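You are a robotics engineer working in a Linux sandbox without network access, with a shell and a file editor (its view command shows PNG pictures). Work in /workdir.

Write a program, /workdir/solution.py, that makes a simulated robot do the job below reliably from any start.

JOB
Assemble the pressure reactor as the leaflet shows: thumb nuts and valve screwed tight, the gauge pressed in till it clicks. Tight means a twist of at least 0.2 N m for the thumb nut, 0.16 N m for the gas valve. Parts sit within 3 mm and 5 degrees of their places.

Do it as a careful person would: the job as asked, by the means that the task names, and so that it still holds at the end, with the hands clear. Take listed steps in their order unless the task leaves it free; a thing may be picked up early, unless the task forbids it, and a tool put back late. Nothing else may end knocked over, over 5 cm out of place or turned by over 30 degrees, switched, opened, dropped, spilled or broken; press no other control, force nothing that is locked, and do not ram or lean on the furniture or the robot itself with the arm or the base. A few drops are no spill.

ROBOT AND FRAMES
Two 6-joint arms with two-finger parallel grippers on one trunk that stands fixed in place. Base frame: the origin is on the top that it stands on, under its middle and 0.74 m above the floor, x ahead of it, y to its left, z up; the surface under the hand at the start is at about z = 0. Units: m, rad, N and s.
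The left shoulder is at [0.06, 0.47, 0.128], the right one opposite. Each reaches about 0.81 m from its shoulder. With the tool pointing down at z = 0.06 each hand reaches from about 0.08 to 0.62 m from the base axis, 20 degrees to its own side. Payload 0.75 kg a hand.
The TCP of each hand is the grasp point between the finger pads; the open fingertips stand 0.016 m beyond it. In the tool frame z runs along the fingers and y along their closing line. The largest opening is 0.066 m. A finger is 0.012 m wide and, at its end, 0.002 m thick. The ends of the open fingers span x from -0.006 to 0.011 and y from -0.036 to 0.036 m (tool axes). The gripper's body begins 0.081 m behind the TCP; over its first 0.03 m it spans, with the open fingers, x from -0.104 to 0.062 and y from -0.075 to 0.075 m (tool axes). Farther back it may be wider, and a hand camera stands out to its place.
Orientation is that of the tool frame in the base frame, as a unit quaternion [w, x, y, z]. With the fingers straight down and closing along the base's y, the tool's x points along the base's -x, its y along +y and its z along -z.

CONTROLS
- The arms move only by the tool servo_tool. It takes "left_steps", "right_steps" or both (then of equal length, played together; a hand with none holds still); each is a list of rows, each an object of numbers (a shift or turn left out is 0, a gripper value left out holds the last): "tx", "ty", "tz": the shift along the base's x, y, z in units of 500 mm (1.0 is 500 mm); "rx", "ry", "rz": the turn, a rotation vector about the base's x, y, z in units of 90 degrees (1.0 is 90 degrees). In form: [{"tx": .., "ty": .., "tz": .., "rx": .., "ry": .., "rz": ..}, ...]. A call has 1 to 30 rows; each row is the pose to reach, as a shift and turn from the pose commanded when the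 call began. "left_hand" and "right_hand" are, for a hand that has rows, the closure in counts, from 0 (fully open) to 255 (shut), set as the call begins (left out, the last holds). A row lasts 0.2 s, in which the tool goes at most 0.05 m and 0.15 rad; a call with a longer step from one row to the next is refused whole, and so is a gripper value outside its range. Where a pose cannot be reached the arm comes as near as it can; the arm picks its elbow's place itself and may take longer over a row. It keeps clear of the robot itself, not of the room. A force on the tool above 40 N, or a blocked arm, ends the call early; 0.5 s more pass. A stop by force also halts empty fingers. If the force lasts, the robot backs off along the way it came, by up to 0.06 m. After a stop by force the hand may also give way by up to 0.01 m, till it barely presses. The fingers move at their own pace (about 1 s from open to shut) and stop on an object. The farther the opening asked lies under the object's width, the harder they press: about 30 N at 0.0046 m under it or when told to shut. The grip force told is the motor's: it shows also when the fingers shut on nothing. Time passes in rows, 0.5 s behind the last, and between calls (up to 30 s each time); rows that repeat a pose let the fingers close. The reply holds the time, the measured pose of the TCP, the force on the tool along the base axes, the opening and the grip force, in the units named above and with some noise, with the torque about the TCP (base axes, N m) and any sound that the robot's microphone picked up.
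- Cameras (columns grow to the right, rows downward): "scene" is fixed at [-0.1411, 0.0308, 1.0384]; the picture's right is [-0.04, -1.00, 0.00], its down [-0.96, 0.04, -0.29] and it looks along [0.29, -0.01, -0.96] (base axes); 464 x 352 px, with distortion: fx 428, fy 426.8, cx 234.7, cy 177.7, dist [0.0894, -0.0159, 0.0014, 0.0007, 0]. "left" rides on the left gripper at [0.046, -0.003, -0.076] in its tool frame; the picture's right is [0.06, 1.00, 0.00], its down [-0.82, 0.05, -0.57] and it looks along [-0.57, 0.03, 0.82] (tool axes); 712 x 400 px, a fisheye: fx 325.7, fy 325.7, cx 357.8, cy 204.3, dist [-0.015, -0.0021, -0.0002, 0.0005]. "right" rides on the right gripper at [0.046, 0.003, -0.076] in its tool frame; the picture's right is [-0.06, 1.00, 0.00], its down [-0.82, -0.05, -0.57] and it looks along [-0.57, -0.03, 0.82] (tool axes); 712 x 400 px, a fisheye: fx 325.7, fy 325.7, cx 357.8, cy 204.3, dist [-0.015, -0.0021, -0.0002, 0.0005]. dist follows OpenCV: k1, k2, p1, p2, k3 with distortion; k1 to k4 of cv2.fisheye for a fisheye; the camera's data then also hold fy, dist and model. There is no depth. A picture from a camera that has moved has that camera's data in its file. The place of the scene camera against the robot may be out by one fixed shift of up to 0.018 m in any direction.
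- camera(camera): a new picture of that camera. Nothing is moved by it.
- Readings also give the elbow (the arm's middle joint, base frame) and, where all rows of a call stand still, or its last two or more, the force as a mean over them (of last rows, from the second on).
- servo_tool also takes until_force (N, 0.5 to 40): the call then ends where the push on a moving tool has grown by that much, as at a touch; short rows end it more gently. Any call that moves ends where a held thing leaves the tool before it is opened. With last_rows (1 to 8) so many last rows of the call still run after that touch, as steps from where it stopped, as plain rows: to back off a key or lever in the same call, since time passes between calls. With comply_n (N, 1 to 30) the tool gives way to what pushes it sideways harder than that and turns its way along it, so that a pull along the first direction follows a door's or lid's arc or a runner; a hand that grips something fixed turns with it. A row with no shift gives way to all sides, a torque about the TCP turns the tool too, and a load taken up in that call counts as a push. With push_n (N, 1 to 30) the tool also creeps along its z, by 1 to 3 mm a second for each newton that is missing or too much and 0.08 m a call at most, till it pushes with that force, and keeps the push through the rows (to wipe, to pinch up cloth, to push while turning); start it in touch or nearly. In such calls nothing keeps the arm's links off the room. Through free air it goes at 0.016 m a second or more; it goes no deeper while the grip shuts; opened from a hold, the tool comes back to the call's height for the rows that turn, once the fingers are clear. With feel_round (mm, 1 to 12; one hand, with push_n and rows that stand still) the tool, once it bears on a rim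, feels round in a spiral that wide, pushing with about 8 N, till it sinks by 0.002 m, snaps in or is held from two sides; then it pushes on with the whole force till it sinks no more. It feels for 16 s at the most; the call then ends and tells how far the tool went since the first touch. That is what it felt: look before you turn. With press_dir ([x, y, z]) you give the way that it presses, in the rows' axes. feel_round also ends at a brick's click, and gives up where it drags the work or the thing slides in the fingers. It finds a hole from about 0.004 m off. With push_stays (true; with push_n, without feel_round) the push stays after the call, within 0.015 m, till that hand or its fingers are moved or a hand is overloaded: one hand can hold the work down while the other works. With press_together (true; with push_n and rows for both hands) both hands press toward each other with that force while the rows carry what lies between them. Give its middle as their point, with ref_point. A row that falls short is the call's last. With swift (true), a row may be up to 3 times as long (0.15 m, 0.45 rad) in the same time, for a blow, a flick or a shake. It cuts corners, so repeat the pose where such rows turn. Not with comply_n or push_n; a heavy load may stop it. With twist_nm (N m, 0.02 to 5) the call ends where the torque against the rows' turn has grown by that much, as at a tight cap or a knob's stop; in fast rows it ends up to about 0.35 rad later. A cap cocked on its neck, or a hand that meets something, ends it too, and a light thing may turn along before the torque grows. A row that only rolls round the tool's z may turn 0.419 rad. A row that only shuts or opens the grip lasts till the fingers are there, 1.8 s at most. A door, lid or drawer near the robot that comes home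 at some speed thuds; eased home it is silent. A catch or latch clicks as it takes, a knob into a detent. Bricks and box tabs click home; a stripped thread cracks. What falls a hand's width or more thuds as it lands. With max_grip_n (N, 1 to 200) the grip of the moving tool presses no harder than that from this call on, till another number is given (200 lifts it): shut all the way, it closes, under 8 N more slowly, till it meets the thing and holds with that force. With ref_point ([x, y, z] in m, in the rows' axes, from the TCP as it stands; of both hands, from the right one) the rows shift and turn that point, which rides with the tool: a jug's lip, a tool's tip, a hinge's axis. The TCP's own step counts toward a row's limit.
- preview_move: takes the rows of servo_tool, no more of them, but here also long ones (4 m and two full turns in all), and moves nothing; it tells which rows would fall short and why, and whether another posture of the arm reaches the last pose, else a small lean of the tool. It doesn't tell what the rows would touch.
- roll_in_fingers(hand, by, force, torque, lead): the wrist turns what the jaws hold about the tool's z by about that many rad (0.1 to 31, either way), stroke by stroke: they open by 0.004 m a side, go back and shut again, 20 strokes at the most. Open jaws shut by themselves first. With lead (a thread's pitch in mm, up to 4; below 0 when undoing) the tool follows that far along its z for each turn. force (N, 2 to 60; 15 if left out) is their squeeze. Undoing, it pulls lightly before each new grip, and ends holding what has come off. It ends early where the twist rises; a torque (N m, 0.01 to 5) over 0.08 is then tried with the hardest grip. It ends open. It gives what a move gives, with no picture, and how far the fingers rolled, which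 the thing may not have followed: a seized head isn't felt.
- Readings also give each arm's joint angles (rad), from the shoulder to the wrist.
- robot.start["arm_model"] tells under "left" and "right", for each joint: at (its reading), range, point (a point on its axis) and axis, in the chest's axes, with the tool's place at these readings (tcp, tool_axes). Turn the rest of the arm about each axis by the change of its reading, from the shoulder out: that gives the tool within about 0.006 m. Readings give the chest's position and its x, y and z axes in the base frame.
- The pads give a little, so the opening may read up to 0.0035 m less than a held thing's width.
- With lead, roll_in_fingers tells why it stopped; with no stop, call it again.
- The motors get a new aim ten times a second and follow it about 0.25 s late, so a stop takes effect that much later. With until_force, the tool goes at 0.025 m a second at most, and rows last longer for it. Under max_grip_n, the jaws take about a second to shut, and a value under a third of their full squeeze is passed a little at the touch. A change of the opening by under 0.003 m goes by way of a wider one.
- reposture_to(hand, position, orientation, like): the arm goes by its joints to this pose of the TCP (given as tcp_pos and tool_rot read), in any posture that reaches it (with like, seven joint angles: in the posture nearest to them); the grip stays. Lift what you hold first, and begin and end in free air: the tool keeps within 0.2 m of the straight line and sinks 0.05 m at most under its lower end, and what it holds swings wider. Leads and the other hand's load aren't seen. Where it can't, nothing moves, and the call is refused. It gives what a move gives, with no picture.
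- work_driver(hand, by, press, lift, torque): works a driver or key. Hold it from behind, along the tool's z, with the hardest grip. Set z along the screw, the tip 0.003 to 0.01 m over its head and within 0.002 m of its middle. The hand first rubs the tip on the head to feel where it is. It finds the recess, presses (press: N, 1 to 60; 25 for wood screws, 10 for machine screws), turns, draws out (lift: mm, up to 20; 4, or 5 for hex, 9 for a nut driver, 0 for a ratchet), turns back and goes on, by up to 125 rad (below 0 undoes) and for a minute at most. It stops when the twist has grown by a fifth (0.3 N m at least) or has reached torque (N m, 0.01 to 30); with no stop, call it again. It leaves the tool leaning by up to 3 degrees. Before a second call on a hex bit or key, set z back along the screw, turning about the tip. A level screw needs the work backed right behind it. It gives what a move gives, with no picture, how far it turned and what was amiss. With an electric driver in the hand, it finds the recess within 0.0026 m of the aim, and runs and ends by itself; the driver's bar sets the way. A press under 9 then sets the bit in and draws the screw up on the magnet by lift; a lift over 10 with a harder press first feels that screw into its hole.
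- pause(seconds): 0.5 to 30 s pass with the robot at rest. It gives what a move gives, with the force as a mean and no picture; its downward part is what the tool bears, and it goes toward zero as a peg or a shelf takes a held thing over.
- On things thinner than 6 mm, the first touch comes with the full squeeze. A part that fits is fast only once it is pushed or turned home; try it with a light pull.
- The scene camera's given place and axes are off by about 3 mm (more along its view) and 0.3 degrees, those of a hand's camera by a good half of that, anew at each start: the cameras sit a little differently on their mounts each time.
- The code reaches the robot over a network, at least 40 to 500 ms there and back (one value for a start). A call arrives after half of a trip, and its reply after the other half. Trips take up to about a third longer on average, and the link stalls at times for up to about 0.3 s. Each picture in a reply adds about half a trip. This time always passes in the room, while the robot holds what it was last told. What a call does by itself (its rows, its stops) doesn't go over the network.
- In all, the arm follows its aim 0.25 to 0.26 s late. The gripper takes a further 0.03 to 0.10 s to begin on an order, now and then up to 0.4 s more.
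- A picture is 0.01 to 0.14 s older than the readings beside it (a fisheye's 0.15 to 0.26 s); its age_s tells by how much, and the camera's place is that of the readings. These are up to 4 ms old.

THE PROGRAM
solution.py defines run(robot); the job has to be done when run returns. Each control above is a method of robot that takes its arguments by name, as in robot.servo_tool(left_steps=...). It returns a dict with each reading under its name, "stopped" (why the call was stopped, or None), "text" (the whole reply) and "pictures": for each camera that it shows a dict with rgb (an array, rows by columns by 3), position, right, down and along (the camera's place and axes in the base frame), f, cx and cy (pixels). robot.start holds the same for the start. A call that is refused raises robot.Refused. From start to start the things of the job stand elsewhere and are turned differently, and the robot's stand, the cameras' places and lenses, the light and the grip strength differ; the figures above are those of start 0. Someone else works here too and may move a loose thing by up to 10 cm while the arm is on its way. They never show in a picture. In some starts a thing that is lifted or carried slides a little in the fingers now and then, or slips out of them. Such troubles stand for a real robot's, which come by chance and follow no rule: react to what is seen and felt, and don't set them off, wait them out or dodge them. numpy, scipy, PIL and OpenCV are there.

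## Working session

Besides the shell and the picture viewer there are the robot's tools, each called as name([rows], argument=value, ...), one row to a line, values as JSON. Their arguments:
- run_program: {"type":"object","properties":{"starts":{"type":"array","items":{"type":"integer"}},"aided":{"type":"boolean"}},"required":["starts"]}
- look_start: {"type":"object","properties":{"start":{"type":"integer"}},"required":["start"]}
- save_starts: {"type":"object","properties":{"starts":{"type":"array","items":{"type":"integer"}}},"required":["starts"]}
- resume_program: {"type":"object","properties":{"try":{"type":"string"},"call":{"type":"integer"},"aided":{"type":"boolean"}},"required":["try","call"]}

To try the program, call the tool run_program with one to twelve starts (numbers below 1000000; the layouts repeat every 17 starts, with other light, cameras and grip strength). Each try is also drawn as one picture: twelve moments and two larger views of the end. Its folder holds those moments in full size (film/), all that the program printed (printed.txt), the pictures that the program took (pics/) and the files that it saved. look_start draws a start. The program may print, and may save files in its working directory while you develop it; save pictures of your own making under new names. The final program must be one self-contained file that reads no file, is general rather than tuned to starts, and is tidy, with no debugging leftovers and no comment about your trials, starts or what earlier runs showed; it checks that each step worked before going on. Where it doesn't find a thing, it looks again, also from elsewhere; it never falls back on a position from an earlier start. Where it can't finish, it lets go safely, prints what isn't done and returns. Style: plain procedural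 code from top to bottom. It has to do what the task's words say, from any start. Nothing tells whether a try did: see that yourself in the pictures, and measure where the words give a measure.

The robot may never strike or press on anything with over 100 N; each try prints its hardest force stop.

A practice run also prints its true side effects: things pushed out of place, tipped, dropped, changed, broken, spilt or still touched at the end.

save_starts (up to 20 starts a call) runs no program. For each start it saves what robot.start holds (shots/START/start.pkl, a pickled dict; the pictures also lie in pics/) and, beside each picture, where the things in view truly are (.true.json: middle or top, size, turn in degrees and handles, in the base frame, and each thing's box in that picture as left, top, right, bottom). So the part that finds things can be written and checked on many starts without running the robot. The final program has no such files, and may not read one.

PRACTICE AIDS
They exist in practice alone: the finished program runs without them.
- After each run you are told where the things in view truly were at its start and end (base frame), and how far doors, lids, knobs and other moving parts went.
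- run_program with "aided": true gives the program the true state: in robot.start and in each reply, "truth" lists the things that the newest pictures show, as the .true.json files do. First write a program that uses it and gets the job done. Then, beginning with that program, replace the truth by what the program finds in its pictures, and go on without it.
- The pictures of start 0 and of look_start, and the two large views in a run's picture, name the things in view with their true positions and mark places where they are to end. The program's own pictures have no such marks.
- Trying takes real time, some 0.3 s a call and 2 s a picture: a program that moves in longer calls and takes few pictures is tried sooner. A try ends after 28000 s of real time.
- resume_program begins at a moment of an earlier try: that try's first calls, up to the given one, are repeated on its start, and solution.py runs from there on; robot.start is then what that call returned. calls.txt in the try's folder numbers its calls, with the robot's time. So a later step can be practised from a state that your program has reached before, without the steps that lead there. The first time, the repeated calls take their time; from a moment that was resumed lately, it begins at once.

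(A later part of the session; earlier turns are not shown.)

View /workdir/tmp/m.png

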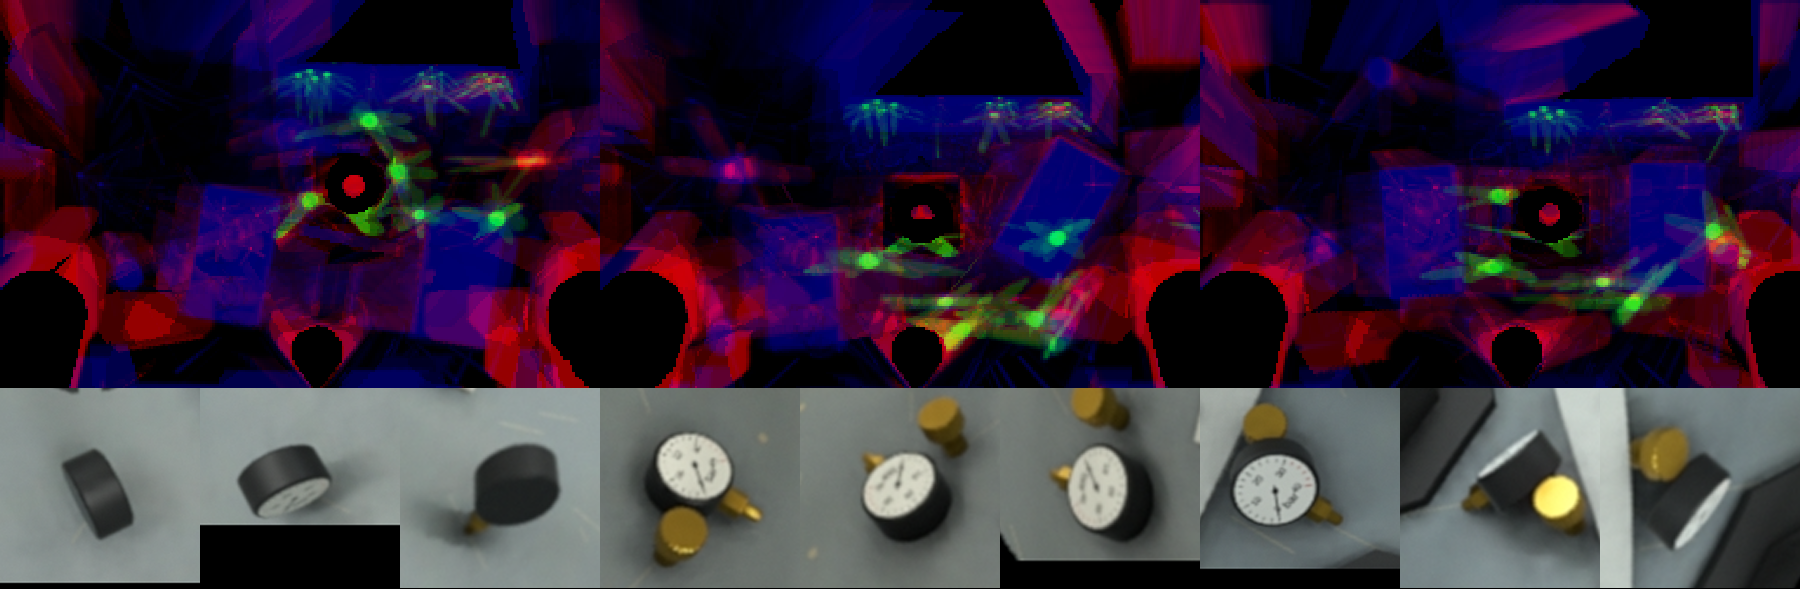

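```bash
cd /workdir && wc src/*.py && cat src/a_geom.py src/b_shapes.py
```

```text
  148   758  5071 src/a_geom.py
  142   960  7256 src/b_shapes.py
  122   747  5715 src/c_camera.py
  137  1007  7153 src/d_fit.py
  150  1168  9086 src/e_find.py
  114   762  5373 src/f_clear.py
  150   770  5818 src/g_motion.py
   55   285  2330 src/h_look.py
 1018  6457 47802 total
import cv2
import numpy as np
from scipy.spatial.transform import Rotation

cv2.setNumThreads(1)

MM = 0.001
DEG = np.pi / 180
X, Y, Z = np.eye(3)
HANDS = ("left", "right")
OTHER = {"left": "right", "right": "left"}


# ---------------------------------------------------------------- geometry

def pose(R=np.eye(3), p=(0, 0, 0)):
    R, p = np.asarray(R), np.asarray(p)
    T = np.zeros(np.broadcast_shapes(R.shape[:-2], p.shape[:-1]) + (4, 4))
    T[..., :3, :3], T[..., :3, 3], T[..., 3, 3] = R, p, 1
    return T


def shift(*p):
    return pose(p=np.hstack(p))


def turn(axis, angle):
    """Pose (or stack of poses) turned about the x, y or z axis (0, 1, 2)."""
    i, j = (axis + 1) % 3, (axis + 2) % 3
    T = np.zeros(np.shape(angle) + (4, 4))
    T[..., 3, 3] = T[..., axis, axis] = 1
    T[..., i, i] = T[..., j, j] = np.cos(angle)
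    T[..., j, i] = np.sin(angle)
    T[..., i, j] = -T[..., j, i]
    return T


def inverse(T):
    R = np.swapaxes(T[..., :3, :3], -1, -2)
    return pose(R, -(R @ T[..., :3, 3:])[..., 0])


def apply(T, points):
    return points @ np.swapaxes(T[..., :3, :3], -1, -2) + T[..., None, :3, 3]


def norm(v):
    return np.sqrt(np.einsum("...i,...i", v, v))


def unit(v):
    return v / (norm(v)[..., None] + 1e-12)


def wrap(angle, period=2 * np.pi):
    return (angle + period / 2) % period - period / 2


def rotvec(T):
    return Rotation.from_matrix(T[..., :3, :3]).as_rotvec()


def twist(x):
    """Pose from a rotation vector followed by a shift."""
    return pose(cv2.Rodrigues(np.array(x[:3], float))[0], x[3:])


def difference(A, B):
    """Turn and shift, in base axes, that take pose B to pose A."""
    return np.concatenate([rotvec(A @ inverse(B)), A[..., :3, 3] - B[..., :3, 3]], -1)


def grid(*ranges):
    """All combinations of the ranges' values, as one flat array for each range."""
    return [values.ravel() for values in np.meshgrid(*ranges, indexing="ij")]


def tilt(T):
    return np.arccos(np.clip(T[..., 2, 2], -1, 1))


def yaw(T):
    return np.arctan2(T[..., 1, 0] - T[..., 0, 1], T[..., 0, 0] + T[..., 1, 1])


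# ---------------------------------------------------------------- the arms

SHOULDER = {"left": np.array([0.06, 0.47, 0.128]), "right": np.array([0.06, -0.47, 0.128])}
SIGN = {"left": -1, "right": 1}
UPPER_ARM, UPPER_BEND, FOREARM, WRIST_TO_TCP = 0.30594, 0.1974, 0.3, 0.1997
LOW = np.array([-3.054, -1.815, 0.035, -3.054, -1.8326, -3.054])
HIGH = np.array([3.054, 1.2217, 3.1067, 3.054, 2.199, 3.054])
DOWN = turn(1, np.pi)
LOAD = {h: 0.0 for h in HANDS}


def links(h, q):
    """Frames at the shoulder, the elbow, the wrist (before and after its roll) and the TCP."""
    s = SIGN[h]
    waist = shift(SHOULDER[h]) @ turn(2, s * q[..., 0])
    elbow = waist @ turn(1, q[..., 1] + UPPER_BEND) @ shift(UPPER_ARM * Z) @ turn(1, q[..., 2] - UPPER_BEND)
    wrist = elbow @ shift(FOREARM * Z) @ turn(2, s * q[..., 3])
    tool = wrist @ turn(1, q[..., 4]) @ turn(2, s * q[..., 5]) @ shift(WRIST_TO_TCP * Z)
    return waist, elbow, wrist, tool


def forward(h, q):
    return links(h, q)[3]


def joint_axes(h, q):
    """Direction of each joint's axis, and a point on it."""
    waist, elbow, wrist, tool = links(h, q)
    s = SIGN[h]
    axes = [s * waist[..., :3, 2], waist[..., :3, 1], elbow[..., :3, 1],
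            s * wrist[..., :3, 2], wrist[..., :3, 1], s * tool[..., :3, 2]]
    points = [F[..., :3, 3] for F in (waist, waist, elbow, wrist, wrist, tool)]
    return np.stack(axes, -2), np.stack(points, -2)


def jacobian(h, q, point):
    """Turn (three rows) and shift of a point on the tool (three rows) for each joint."""
    axes, points = joint_axes(h, q)
    return np.swapaxes(np.concatenate([axes, np.cross(axes, point[..., None, :] - points)], -1), -1, -2)


def solve_arm(h, T):
    """Joint angles for tool poses, with the elbow up; NaN out of reach."""
    s = SIGN[h]
    w = T[..., :3, 3] - T[..., :3, 2] * WRIST_TO_TCP - SHOULDER[h]
    azimuth = np.arctan2(w[..., 1], w[..., 0])
    c = (norm(w) ** 2 - UPPER_ARM ** 2 - FOREARM ** 2) / (2 * UPPER_ARM * FOREARM)
    bend = np.arccos(np.where(np.abs(c) < 1, c, np.nan))
    lean = np.arctan2(norm(w[..., :2]), w[..., 2]) - np.arctan2(FOREARM * np.sin(bend), UPPER_ARM + FOREARM * c)
    M = turn(1, -lean - bend) @ turn(2, -azimuth) @ T
    return np.stack([s * azimuth, lean - UPPER_BEND, bend + UPPER_BEND, s * np.arctan2(M[..., 1, 2], M[..., 0, 2]),
                     tilt(M), s * np.arctan2(M[..., 2, 1], -M[..., 2, 0])], -1)


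def weight_torque(h, q):
    """Torque of the arm's weight and load about each joint; the links bend under it."""
    axes, points = joint_axes(h, q)
    hand = 0.55 * points[..., 3, :] + 0.45 * points[..., 5, :]
    torque = 0
    for mass, centre, joints in ((0.8, points[..., 1:3, :].mean(-2), 2), (0.75, points[..., 2:4, :].mean(-2), 3),
                                 (0.6, hand, 5), (LOAD[h], points[..., 5, :], 5)):
        torque = torque + (np.cross(centre[..., None, :] - points, -9.8 * mass * Z) * axes).sum(-1) * (np.arange(6) < joints)
    return torque


# ---------------------------------------------------------------- shapes

BENCH, STEEL, WHITE, BLACK, BRASS, RED, GREEN, BLUE = range(8)
SOLID = np.dtype([("pose", float, (4, 4)), ("half", float, 3), ("flare", float, 4), ("round", bool),
                  ("bore", float), ("colour", int), ("edges", bool)])


def block(x, y, z, colour, place=np.eye(4), edges=True, flare=(0, 0, 0, 0)):
    """A box that spans the ranges x, y and z, in mm; flare leans its four sides."""
    low, high = np.array([x, y, z], float).T * MM
    return np.array([(place @ shift((low + high) / 2), (high - low) / 2, flare, False, 0, colour, edges)], SOLID)


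def drum(radius, z, colour, place=np.eye(4), edges=True, bore=0):
    """A cylinder or tube along z, in mm."""
    solid = block((-radius, radius), (-radius, radius), z, colour, place, edges)
    solid["round"], solid["bore"] = True, bore * MM
    return solid


def joined(*shapes):
    return np.concatenate([np.zeros(0, SOLID), *shapes])


def placed(shape, T):
    shape = shape.copy()
    shape["pose"] = T @ shape["pose"]
    return shape


STUDS = [shift(x * 0.029, y * 0.029, 0) for x, y in ((1, 1), (-1, -1), (1, -1), (-1, 1))]
SIDEWAYS = turn(1, np.pi / 2)
SHAPES = {
    "reactor": joined(block((-65, 65), (-65, 65), (0, 10), BLUE), drum(44, (10, 81.5), BLUE), drum(31, (81.5, 99), BLACK),
                      drum(52, (99, 112), STEEL, bore=22.5), *[drum(3.7, (112, 140), STEEL, T) for T in STUDS],
                      block((-12, 12), (-88, 88), (0, 8), STEEL, edges=False)),
    "liner": joined(drum(22, (0, 91), WHITE, bore=18), drum(18, (0, 5), WHITE, edges=False)),
    "lid": joined(drum(22, (6, 15), WHITE), drum(17.5, (0, 6), WHITE)),
    "gasket": drum(29, (0, 6), RED, bore=23.3),
    "head": joined(drum(52, (0, 9), STEEL), drum(26, (9, 23), STEEL), drum(9, (23, 31), STEEL, edges=False),
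                   drum(4.5, (31, 42), STEEL), *[drum(4.3, (9, 9.1), BLACK, T) for T in STUDS]),
    "nut": joined(drum(12.6, (19, 31), BRASS), drum(8, (0, 19), BRASS)),
    "valve": joined(drum(9.2, (22, 29), GREEN, shift(0, 0, 0.0315) @ SIDEWAYS), drum(9, (44, 60), BRASS),
                    block((-12.6, 12.6), (-12.6, 12.6), (14, 43.6), STEEL), drum(9, (0, 14), STEEL)),
    "gauge": joined(drum(24.8, (-10.7, 10.7), BLACK, shift(0, 0, 0.05) @ SIDEWAYS), drum(7.6, (13, 26), BRASS),
                    drum(4, (0, 13), BRASS), drum(23, (10.7, 11), WHITE, shift(0, 0, 0.05) @ SIDEWAYS)),
    "board": block((-110, 110), (-65, 65), (0, 12), WHITE),
    "stand": joined(drum(26, (-14, 0), WHITE, edges=False), drum(21, (0, 5), WHITE)),
    "leaflet": block((0, 3), (-210, 210), (0, 297), WHITE, turn(1, 27 * DEG)),
}


def hand_shape(opening):
    finger = joined(block((-16, 20), (0, 14), (-50, 16), BLACK, edges=False, flare=(-0.39, -0.33, -0.36, 0)),
                    block((-26, 32), (0, 28), (-73, -50), BLACK, edges=False))
    mirrored = finger.copy()
    mirrored["pose"][:, 1, 3] *= -1
    mirrored["flare"] = finger["flare"][:, [0, 1, 3, 2]]
    return joined(placed(finger, shift(0, opening / 2, 0)), placed(mirrored, shift(0, -opening / 2, 0)),
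                  block((-32, 30), (-75, 75), (-112, -73), BLACK, edges=False),
                  block((-118, -32), (-36, 36), (-190, -88), BLACK, edges=False), drum(38, (-230, -112), BLACK, edges=False))


def arm_shape(h, q):
    waist, elbow, wrist, _ = links(h, q)
    upper = waist @ turn(1, q[1])
    return joined(drum(35, (-30, 330), BLACK, upper, False), drum(35, (-60, 320), BLACK, elbow, False),
                  drum(75, (-128, 30), BLACK, waist, False))


def cast(solids, eye, directions):
    """How far each ray runs till it meets a solid, and which one it meets (-1: none)."""
    R, offset = solids["pose"][:, :3, :3], solids["pose"][:, :3, 3] - eye
    size = norm(solids["half"]) + np.abs(solids["flare"]).sum(1) * solids["half"][:, 2]
    gap = (offset ** 2).sum(1) - size ** 2
    ray, k = np.nonzero(directions @ offset.T > np.where(gap > 0, np.sqrt(np.abs(gap)), -np.inf))
    o = -(offset[:, None] @ R)[k, 0]
    v = np.einsum("ni,nij->nj", directions[ray], R[k]) + 1e-12
    half, flare = solids["half"][k], solids["flare"][k]

    def outward(p):
        p = np.repeat(p, 2, 1) * [1, -1, 1, -1, 1, -1]
        p[:, :4] -= flare * p[:, 4:5]
        return p

    def circle(radius):
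        a, b = (v[:, :2] ** 2).sum(1), (o[:, :2] * v[:, :2]).sum(1)
        root = np.sqrt(np.maximum(b * b - a * ((o[:, :2] ** 2).sum(1) - radius ** 2), 0))
        return (-b - root) / a, (-b + root) / a

    rate = outward(v)
    t = (np.repeat(half, 2, 1) - outward(o)) / rate
    enter, leave = circle(np.where(solids["round"][k], half[:, 0], 9))
    near = np.maximum(np.where(rate < 0, t, -np.inf).max(1), enter)
    far = np.minimum(np.where(rate > 0, t, np.inf).min(1), leave)
    enter, leave = circle(solids["bore"][k])
    near = np.where((near > enter) & (near < leave), leave, near)
    depth = np.full((len(directions), len(solids) + 1), np.inf)
    depth[ray, k + 1] = np.where((far > near) & (near > 0), near, np.inf)
    return depth.min(1), depth.argmin(1) - 1


def outline(solids, eye, spacing):
    """Points on the edges and contours of solids as seen from the eye, and the edges' directions."""
    points, tangents = [np.zeros((0, 3))], [np.zeros((0, 3))]
    for solid in solids[solids["edges"]]:
        T, half = solid["pose"], solid["half"]
        o = (eye - T[:3, 3]) @ T[:3, :3]
        step, lines, p, t = spacing * norm(o), [], [], []
        if solid["round"]:
            for radius, z in ((half[0], half[2]), (half[0] * (half[2] > MM), -half[2]), (solid["bore"], half[2])):
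                a = np.linspace(0, 2 * np.pi, int(np.clip(2 * np.pi * radius / step, 8, 72)) * (radius > 0), endpoint=False)
                p.append(np.c_[radius * np.cos(a), radius * np.sin(a), z + 0 * a])
                t.append(np.c_[-np.sin(a), np.cos(a), 0 * a])
            if norm(o[:2]) > 1.05 * half[0] and half[2] > MM:
                a = np.arctan2(o[1], o[0]) + np.array([1, -1]) * np.arccos(half[0] / norm(o[:2]))
                lines = [(2, np.array([np.cos(b), np.sin(b), 0])) for b in a]
        else:
            lines = [(k, np.roll([0, a, b], k)) for k in range(3) for a in (1, -1) for b in (1, -1)]
        for k, middle in lines:
            n = int(np.clip(2 * half[k] / step, 2, 30))
            t.append(np.tile(np.eye(3)[k], (n, 1)))
            p.append((middle + t[-1] * ((2 * np.arange(n) + 1) / n - 1)[:, None]) * half)
        points.append(apply(T, np.vstack(p)))
        tangents.append(np.vstack(t) @ T[:3, :3].T)
    return np.vstack(points), np.vstack(tangents)


def distance(solids, points):
    """Distance from each point to the nearest solid; below zero inside it."""
    best = np.full(points.shape[:-1], 1.0)
    for solid in solids:
        p = (points - solid["pose"][:3, 3]) @ solid["pose"][:3, :3]
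        out = np.abs(p) - solid["half"]
        if solid["round"]:
            radius = np.hypot(p[..., 0], p[..., 1])
            out[..., 0] = np.maximum(radius - solid["half"][0], solid["bore"] - radius if solid["bore"] else -1)
            out[..., 1] = -1
        best = np.minimum(best, norm(np.maximum(out, 0)) + np.minimum(out.max(-1), 0))
    return best
```

```bash
cd /workdir && cat src/c_camera.py src/d_fit.py
```

```text
# ---------------------------------------------------------------- cameras and calibration

# For each arm: joint offsets, sag under its own weight, turn and shift of the camera on its mount.
DOUBT = np.r_[np.array([2, 1, 1, 4, 3, 4, 0.15, 0.15, 0.15, 0.2, 0.2, 0.2]) * DEG, [1.5 * MM] * 3]
ERRORS = {h: np.zeros(15) for h in HANDS}
MOUNT, LENS = {}, {}


def bent(h, q, errors=None):
    """True joint angles for readings."""
    errors = ERRORS[h] if errors is None else errors
    return q + errors[:6] + weight_torque(h, q) * np.r_[0, errors[6:8], 0, errors[8], 0]


def camera_mount(h, errors=None):
    return MOUNT[h] @ twist((ERRORS[h] if errors is None else errors)[9:])


def camera_pose(h, q, errors=None):
    return forward(h, bent(h, q, errors)) @ camera_mount(h, errors)


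def project(h, camera, points):
    lens, p = LENS[h], (points - camera[:3, 3]) @ camera[:3, :3]
    r = np.hypot(p[..., 0], p[..., 1]) + 1e-12
    angle = np.arctan2(r, p[..., 2])
    square, (k1, k2, k3, k4) = np.minimum(angle, 1.6) ** 2, map(float, lens["dist"])
    scale = angle * (1 + square * (k1 + square * (k2 + square * (k3 + square * k4)))) / r
    return np.stack([p[..., 0] * scale * lens["f"] + lens["cx"], p[..., 1] * scale * lens["fy"] + lens["cy"]], -1)


def rays(h, pixels):
    """Directions, in the camera's axes, in which pixels look."""
    lens = LENS[h]
    p = (pixels - [lens["cx"], lens["cy"]]) / [lens["f"], lens["fy"]]
    angle = r = norm(p) + 1e-12
    for _ in range(3):
        angle = r / np.polyval([*lens["dist"][::-1], 1], angle ** 2)
    return np.concatenate([p * (np.sin(angle) / r)[..., None], np.cos(angle)[..., None]], -1)


def in_frame(h, pixels, margin=3):
    lens = LENS[h]
    inside = ((pixels > margin) & (pixels < np.array(lens["size"]) - 1 - margin)).all(-1)
    return inside & (norm(pixels - [lens["cx"], lens["cy"]]) < 1.05 * lens["f"] - margin)


def sample(image, pixels):
    flat = pixels.reshape(-1, 2).astype(np.float32)
    padded = np.vstack([flat, np.zeros((1024 - len(flat) % 1024, 2), np.float32)]).reshape(-1, 1024, 2)
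    values = cv2.remap(image, padded, None, cv2.INTER_LINEAR, borderMode=cv2.BORDER_REPLICATE)
    return values.reshape(-1, *image.shape[2:])[:len(flat)].reshape(pixels.shape[:-1] + image.shape[2:]).astype(np.float32)


def robot_in(view):
    """The solids of both arms as they stood when the picture was taken."""
    h, shapes = view["hand"], []
    for side in HANDS:
        q = bent(side, view["q"][side])
        tool = view["pose"] @ inverse(camera_mount(h)) if side == h else forward(side, q)
        shapes += [placed(hand_shape(view["opening"][side]), tool), arm_shape(side, q)]
    return joined(*shapes)


def features(view):
    """Directions and descriptors of the picture's marks that are not on the robot."""
    h, camera = view["hand"], view["pose"]
    grey = cv2.cvtColor(view["rgb"], cv2.COLOR_RGB2GRAY)
    marks, descriptors = cv2.SIFT_create(1200, contrastThreshold=0.015).detectAndCompute(grey, None)
    if len(marks) < 8:
        return np.zeros((0, 3)), np.zeros((0, 128), np.float32)
    pixels = cv2.KeyPoint_convert(marks).astype(float) - 0.25
    around = rays(h, pixels[:, None] + [[0, 0], [9, 0], [-9, 0], [0, 9], [0, -9]])
    hidden = cast(robot_in(view), camera[:3, 3], around.reshape(-1, 3) @ camera[:3, :3].T)[1].reshape(-1, 5).max(1) >= 0
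    keep = ~hidden & in_frame(h, pixels, 6)
    return around[keep, 0], np.sqrt(descriptors / descriptors.sum(1, keepdims=True))[keep]


def matches(views):
    """Marks that two pictures share: the pictures' numbers and the two directions."""
    found, pairs = [features(view) for view in views], []
    for i, (a, first) in enumerate(found):
        for j, (b, second) in enumerate(found[:i]):
            if min(len(a), len(b)) < 8:
                continue
            likeness = first @ second.T
            best = likeness.argmax(1)
            top = 1 - np.partition(likeness, -2, 1)[:, -2:]
            good = np.flatnonzero((top[:, 1] < 0.6 * top[:, 0]) & (likeness.argmax(0)[best] == np.arange(len(a))))
            good = good[np.argsort(top[good, 1] / top[good, 0])[:80]]
            pairs.append(np.c_[np.full(len(good), i), np.full(len(good), j), a[good], b[best[good]]])
    return np.vstack(pairs)


def calibrate(views):
    """Finds the arms' errors at which the rays to shared marks meet. Gives the number of marks that agree."""
    pairs = matches(views)
    i, j = pairs[:, :2].T.astype(int)
    hands = np.array([view["hand"] for view in views])
    q = np.array([view["q"][view["hand"]] for view in views])

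    def misses(x):
        T = np.zeros((len(views), 4, 4))
        for h, errors in zip(HANDS, x.reshape(2, -1) * DOUBT):
            T[hands == h] = camera_pose(h, q[hands == h], errors)
        a, b = np.einsum("nij,nj->ni", T[i, :3, :3], pairs[:, 2:5]), np.einsum("nij,nj->ni", T[j, :3, :3], pairs[:, 5:])
        base = T[i, :3, 3] - T[j, :3, 3]
        across = np.cross(a, base)
        return (across * b).sum(1) / np.sqrt((across ** 2 + np.cross(b, base) ** 2).sum(1) + 1e-5) * LENS["left"]["f"]

    x = np.concatenate([ERRORS[h] / DOUBT for h in HANDS])
    for scale in (30, 20, 14, 10, 7, 5, 3, 2, 1.4, 1, 0.7, 0.5, 0.5, 0.5):
        miss = misses(x)
        J = np.stack([misses(x + 1e-4 * step) - miss for step in np.eye(len(x))], 1) / 1e-4
        weight = 1 / (1 + (miss / scale) ** 2) ** 2 / (2 * scale) ** 2
        x = x - np.linalg.solve((J.T * weight) @ J + np.eye(len(x)), (J.T * weight) @ miss + x)
    ERRORS.update(zip(HANDS, x.reshape(2, -1) * DOUBT))
    for view in views:
        view["pose"] = camera_pose(view["hand"], view["q"][view["hand"]])
    return int((np.abs(misses(x)) < 1).sum())


# ---------------------------------------------------------------- fitting shapes to pictures

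BENCH_COLOUR = np.array([112, 124, 128])
GAIN = {h: np.ones(3) for h in HANDS}


def balance(views):
    """Sets each camera's gains so that the bench looks the same in all light."""
    grid = np.stack(np.meshgrid(np.arange(0.06, 0.36, 0.01), np.arange(-0.4, 0.4, 0.01), [0.0]), -1).reshape(-1, 3)
    for h in HANDS:
        colours = np.vstack([sample(view["rgb"], pixels[seen]) for view in views if view["hand"] == h
                             for pixels, seen in [sight(view, grid, robot_in(view))]])
        GAIN[h] = (BENCH_COLOUR / np.median(colours, 0)).astype(np.float32)


def sight(view, points, solids):
    """Where points lie in the picture, and whether they show there."""
    eye = view["pose"][:3, 3]
    pixels = project(view["hand"], view["pose"], points)
    seen = in_frame(view["hand"], pixels)
    seen[seen] = cast(solids, eye, unit(points[seen] - eye))[0] > norm(points[seen] - eye) - 0.4 * MM
    return pixels, seen


def colours_at(view, pixels):
    return sample(view["rgb"], pixels) * GAIN[view["hand"]]


def ramp(value, low, high):
    return np.clip((value - low) / (high - low), 0, 1)


def likeness(rgb):
    """How well balanced pixel colours pass for each of the materials."""
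    r, g, b = np.moveaxis(np.log(rgb + 6), -1, 0)
    red = ramp(r - g, 0.3, 0.5) * ramp(r - b, 0.25, 0.5) * ramp(g - b - 0.8 * (r - g), 0.1, -0.2)
    brass = ramp(g - b, 0.15, 0.4) * ramp(r - g, -0.15, -0.03) * (1 - red)
    green = ramp(g - r, 0.25, 0.45) * ramp(g - b, 0.12, 0.35)
    blue = ramp(b - r, 0.25, 0.45) * (1 - green)
    plain = 1 - np.maximum(np.maximum(red, brass), green)
    black = ramp(g, 4.5, 4.1) * plain * (1 - blue)
    white = ramp(b - r, 0.12, 0.075) * ramp(g, 4.0, 4.5) * plain
    return np.stack([plain * (1 - 0.7 * black), 0.3 + 0.7 * plain, white, black, brass, red, green, blue], -1)


def contour(view, shape, scene, spacing=0.011):
    """The edge points of a shape that show in a picture, with the materials on their two sides."""
    h, camera = view["hand"], view["pose"]
    points, tangents = outline(shape, camera[:3, 3], spacing)
    pixels, seen = sight(view, points, scene)
    points, pixels = points[seen], pixels[seen]
    along = unit(project(h, camera, points + 1e-5 * tangents[seen]) - pixels)
    beside = pixels[:, None] + np.array([[-1.5], [1.5]]) * (along[:, None, ::-1] * [-1, 1])
    met = cast(scene, camera[:3, 3], rays(h, beside).reshape(-1, 3) @ camera[:3, :3].T)[1].reshape(-1, 2)
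    sides = np.append(scene["colour"], BENCH)[met]
    keep = (sides != BLACK).any(1)
    return points[keep], tangents[seen][keep], sides[keep], np.where(met[:, 0] == met[:, 1], 0.4, 1)[keep]


def seek_edges(view, points, tangents, sides, blur):
    """For each contour point: its normal in the picture, the pixels to the best edge along it, and how good that is."""
    h, camera = view["hand"], view["pose"]
    pixels = project(h, camera, points)
    along = unit(project(h, camera, points + 1e-5 * tangents) - pixels)
    normal = along[:, ::-1] * [-1, 1]
    step = 0.5 if blur < 2 else 1.0
    k, reach = int(1 / step), np.ceil(2.2 * blur) + 2
    s = np.arange(-reach, reach + 0.1, step)
    rgb = colours_at(view, pixels[:, None, None] + s[:, None, None] * normal[:, None, None] + [[-1], [1]] * along[:, None, None]).mean(2)
    level = np.sqrt(rgb + 8)
    slope = norm(level[:, 3 * k:-k] - level[:, k:-3 * k])
    like, n = likeness(rgb), np.arange(len(points))
    before, after = like[n, :, sides[:, 0]], like[n, :, sides[:, 1]]
    change = (before[:, :-4 * k] - before[:, 4 * k:]) + (after[:, 4 * k:] - after[:, :-4 * k])
    fitting = (0.3 + 0.7 * before[:, :-4 * k] * after[:, 4 * k:]) * np.clip(1 + 0.5 * change, 0.3, 1.3)
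    peak = (slope[:, 1:-1] >= slope[:, 2:]) & (slope[:, 1:-1] > slope[:, :-2])
    s = s[2 * k + 1:-2 * k - 1]
    merit = peak * (slope ** 2 / (slope ** 2 + 0.5) * fitting)[:, 1:-1] * np.exp(-0.5 * (s / blur) ** 2)
    best = merit.argmax(1)
    a, b, c = (slope[n, best + d] for d in range(3))
    return normal, s[best] + step * np.clip(0.5 * (a - c) / (a - 2 * b + c - 1e-9), -0.5, 0.5), np.minimum(merit[n, best], 1)


def body(kind, T, doubt=None):
    """A thing at a pose; doubt (turns, then shifts, along base axes) frees it for fitting."""
    return dict(kind=kind, pose=T, doubt=doubt)


def solids_of(things):
    return joined(*[placed(SHAPES[thing["kind"]], thing["pose"]) for thing in things])


def middle(thing):
    return (thing["pose"] @ SHAPES[thing["kind"]]["pose"][0])[:3, 3]


def nudged(T, x, centre):
    return shift(centre) @ twist(x) @ shift(-centre) @ T


def fit(things, views, blurs, others=(), camera_doubt=None):
    """Moves the free things, and with camera_doubt the cameras too, till the contours lie on the pictures' edges."""
    items = [*things, *views]
    doubts = [thing["doubt"] for thing in things] + [camera_doubt] * len(views)
    prior = np.concatenate([np.full(6, 1e14) if d is None else np.array(d, float) ** -2 for d in doubts])
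    moved, robots = np.zeros(len(prior)), [robot_in(view) for view in views]
    for turn_number, blur in enumerate(blurs):
        centres = [middle(thing) for thing in things] + [view["pose"][:3, 3] for view in views]
        if turn_number % 2 == 0:
            scene, contours = solids_of([*things, *others]), []
            for v, view in enumerate(views):
                for t, thing in enumerate(things):
                    points, tangents, sides, weight = contour(view, solids_of([thing]), joined(scene, robots[v]))
                    if len(points):
                        contours.append((t, v, apply(inverse(thing["pose"]), points), tangents @ thing["pose"][:3, :3], sides, weight))
        H, g, score = np.diag(prior), -prior * moved, np.zeros((len(things), len(views), 2))
        for t, v, points, tangents, sides, weight in contours:
            T, view, c = things[t]["pose"], views[v], len(things) + v
            points = apply(T, points)
            normal, offset, merit = seek_edges(view, points, tangents @ T[:3, :3].T, sides, blur)
            pixels = project(view["hand"], view["pose"], points[:, None] + 1e-6 * np.eye(4, 3, -1))
            rate = ((pixels[:, 1:] - pixels[:, :1]) * normal[:, None]).sum(-1) * 1e6
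            J = np.c_[np.cross(points - centres[t], rate), rate, np.cross(rate, points - centres[c]), -rate]
            where = np.r_[6 * t:6 * t + 6, 6 * c:6 * c + 6]
            weighted = J.T * (merit * weight / (0.5 + 0.25 * blur) ** 2)
            H[np.ix_(where, where)] += weighted @ J
            g[where] += weighted @ offset
            score[t, v] = merit @ weight, weight.sum()
        x = np.linalg.solve(H, g)
        moved += x
        for item, step, centre in zip(items, x.reshape(-1, 6), centres):
            item["pose"] = nudged(item["pose"], step, centre)
    spread = np.sqrt(np.diag(np.linalg.inv(H))).reshape(-1, 6)
    for thing, tally, error in zip(things, score, spread):
        thing.update(match=tally[:, 0].sum() / (tally[:, 1].sum() + 3), shown=tally[:, 1].sum(), error=error, tally=tally)
```

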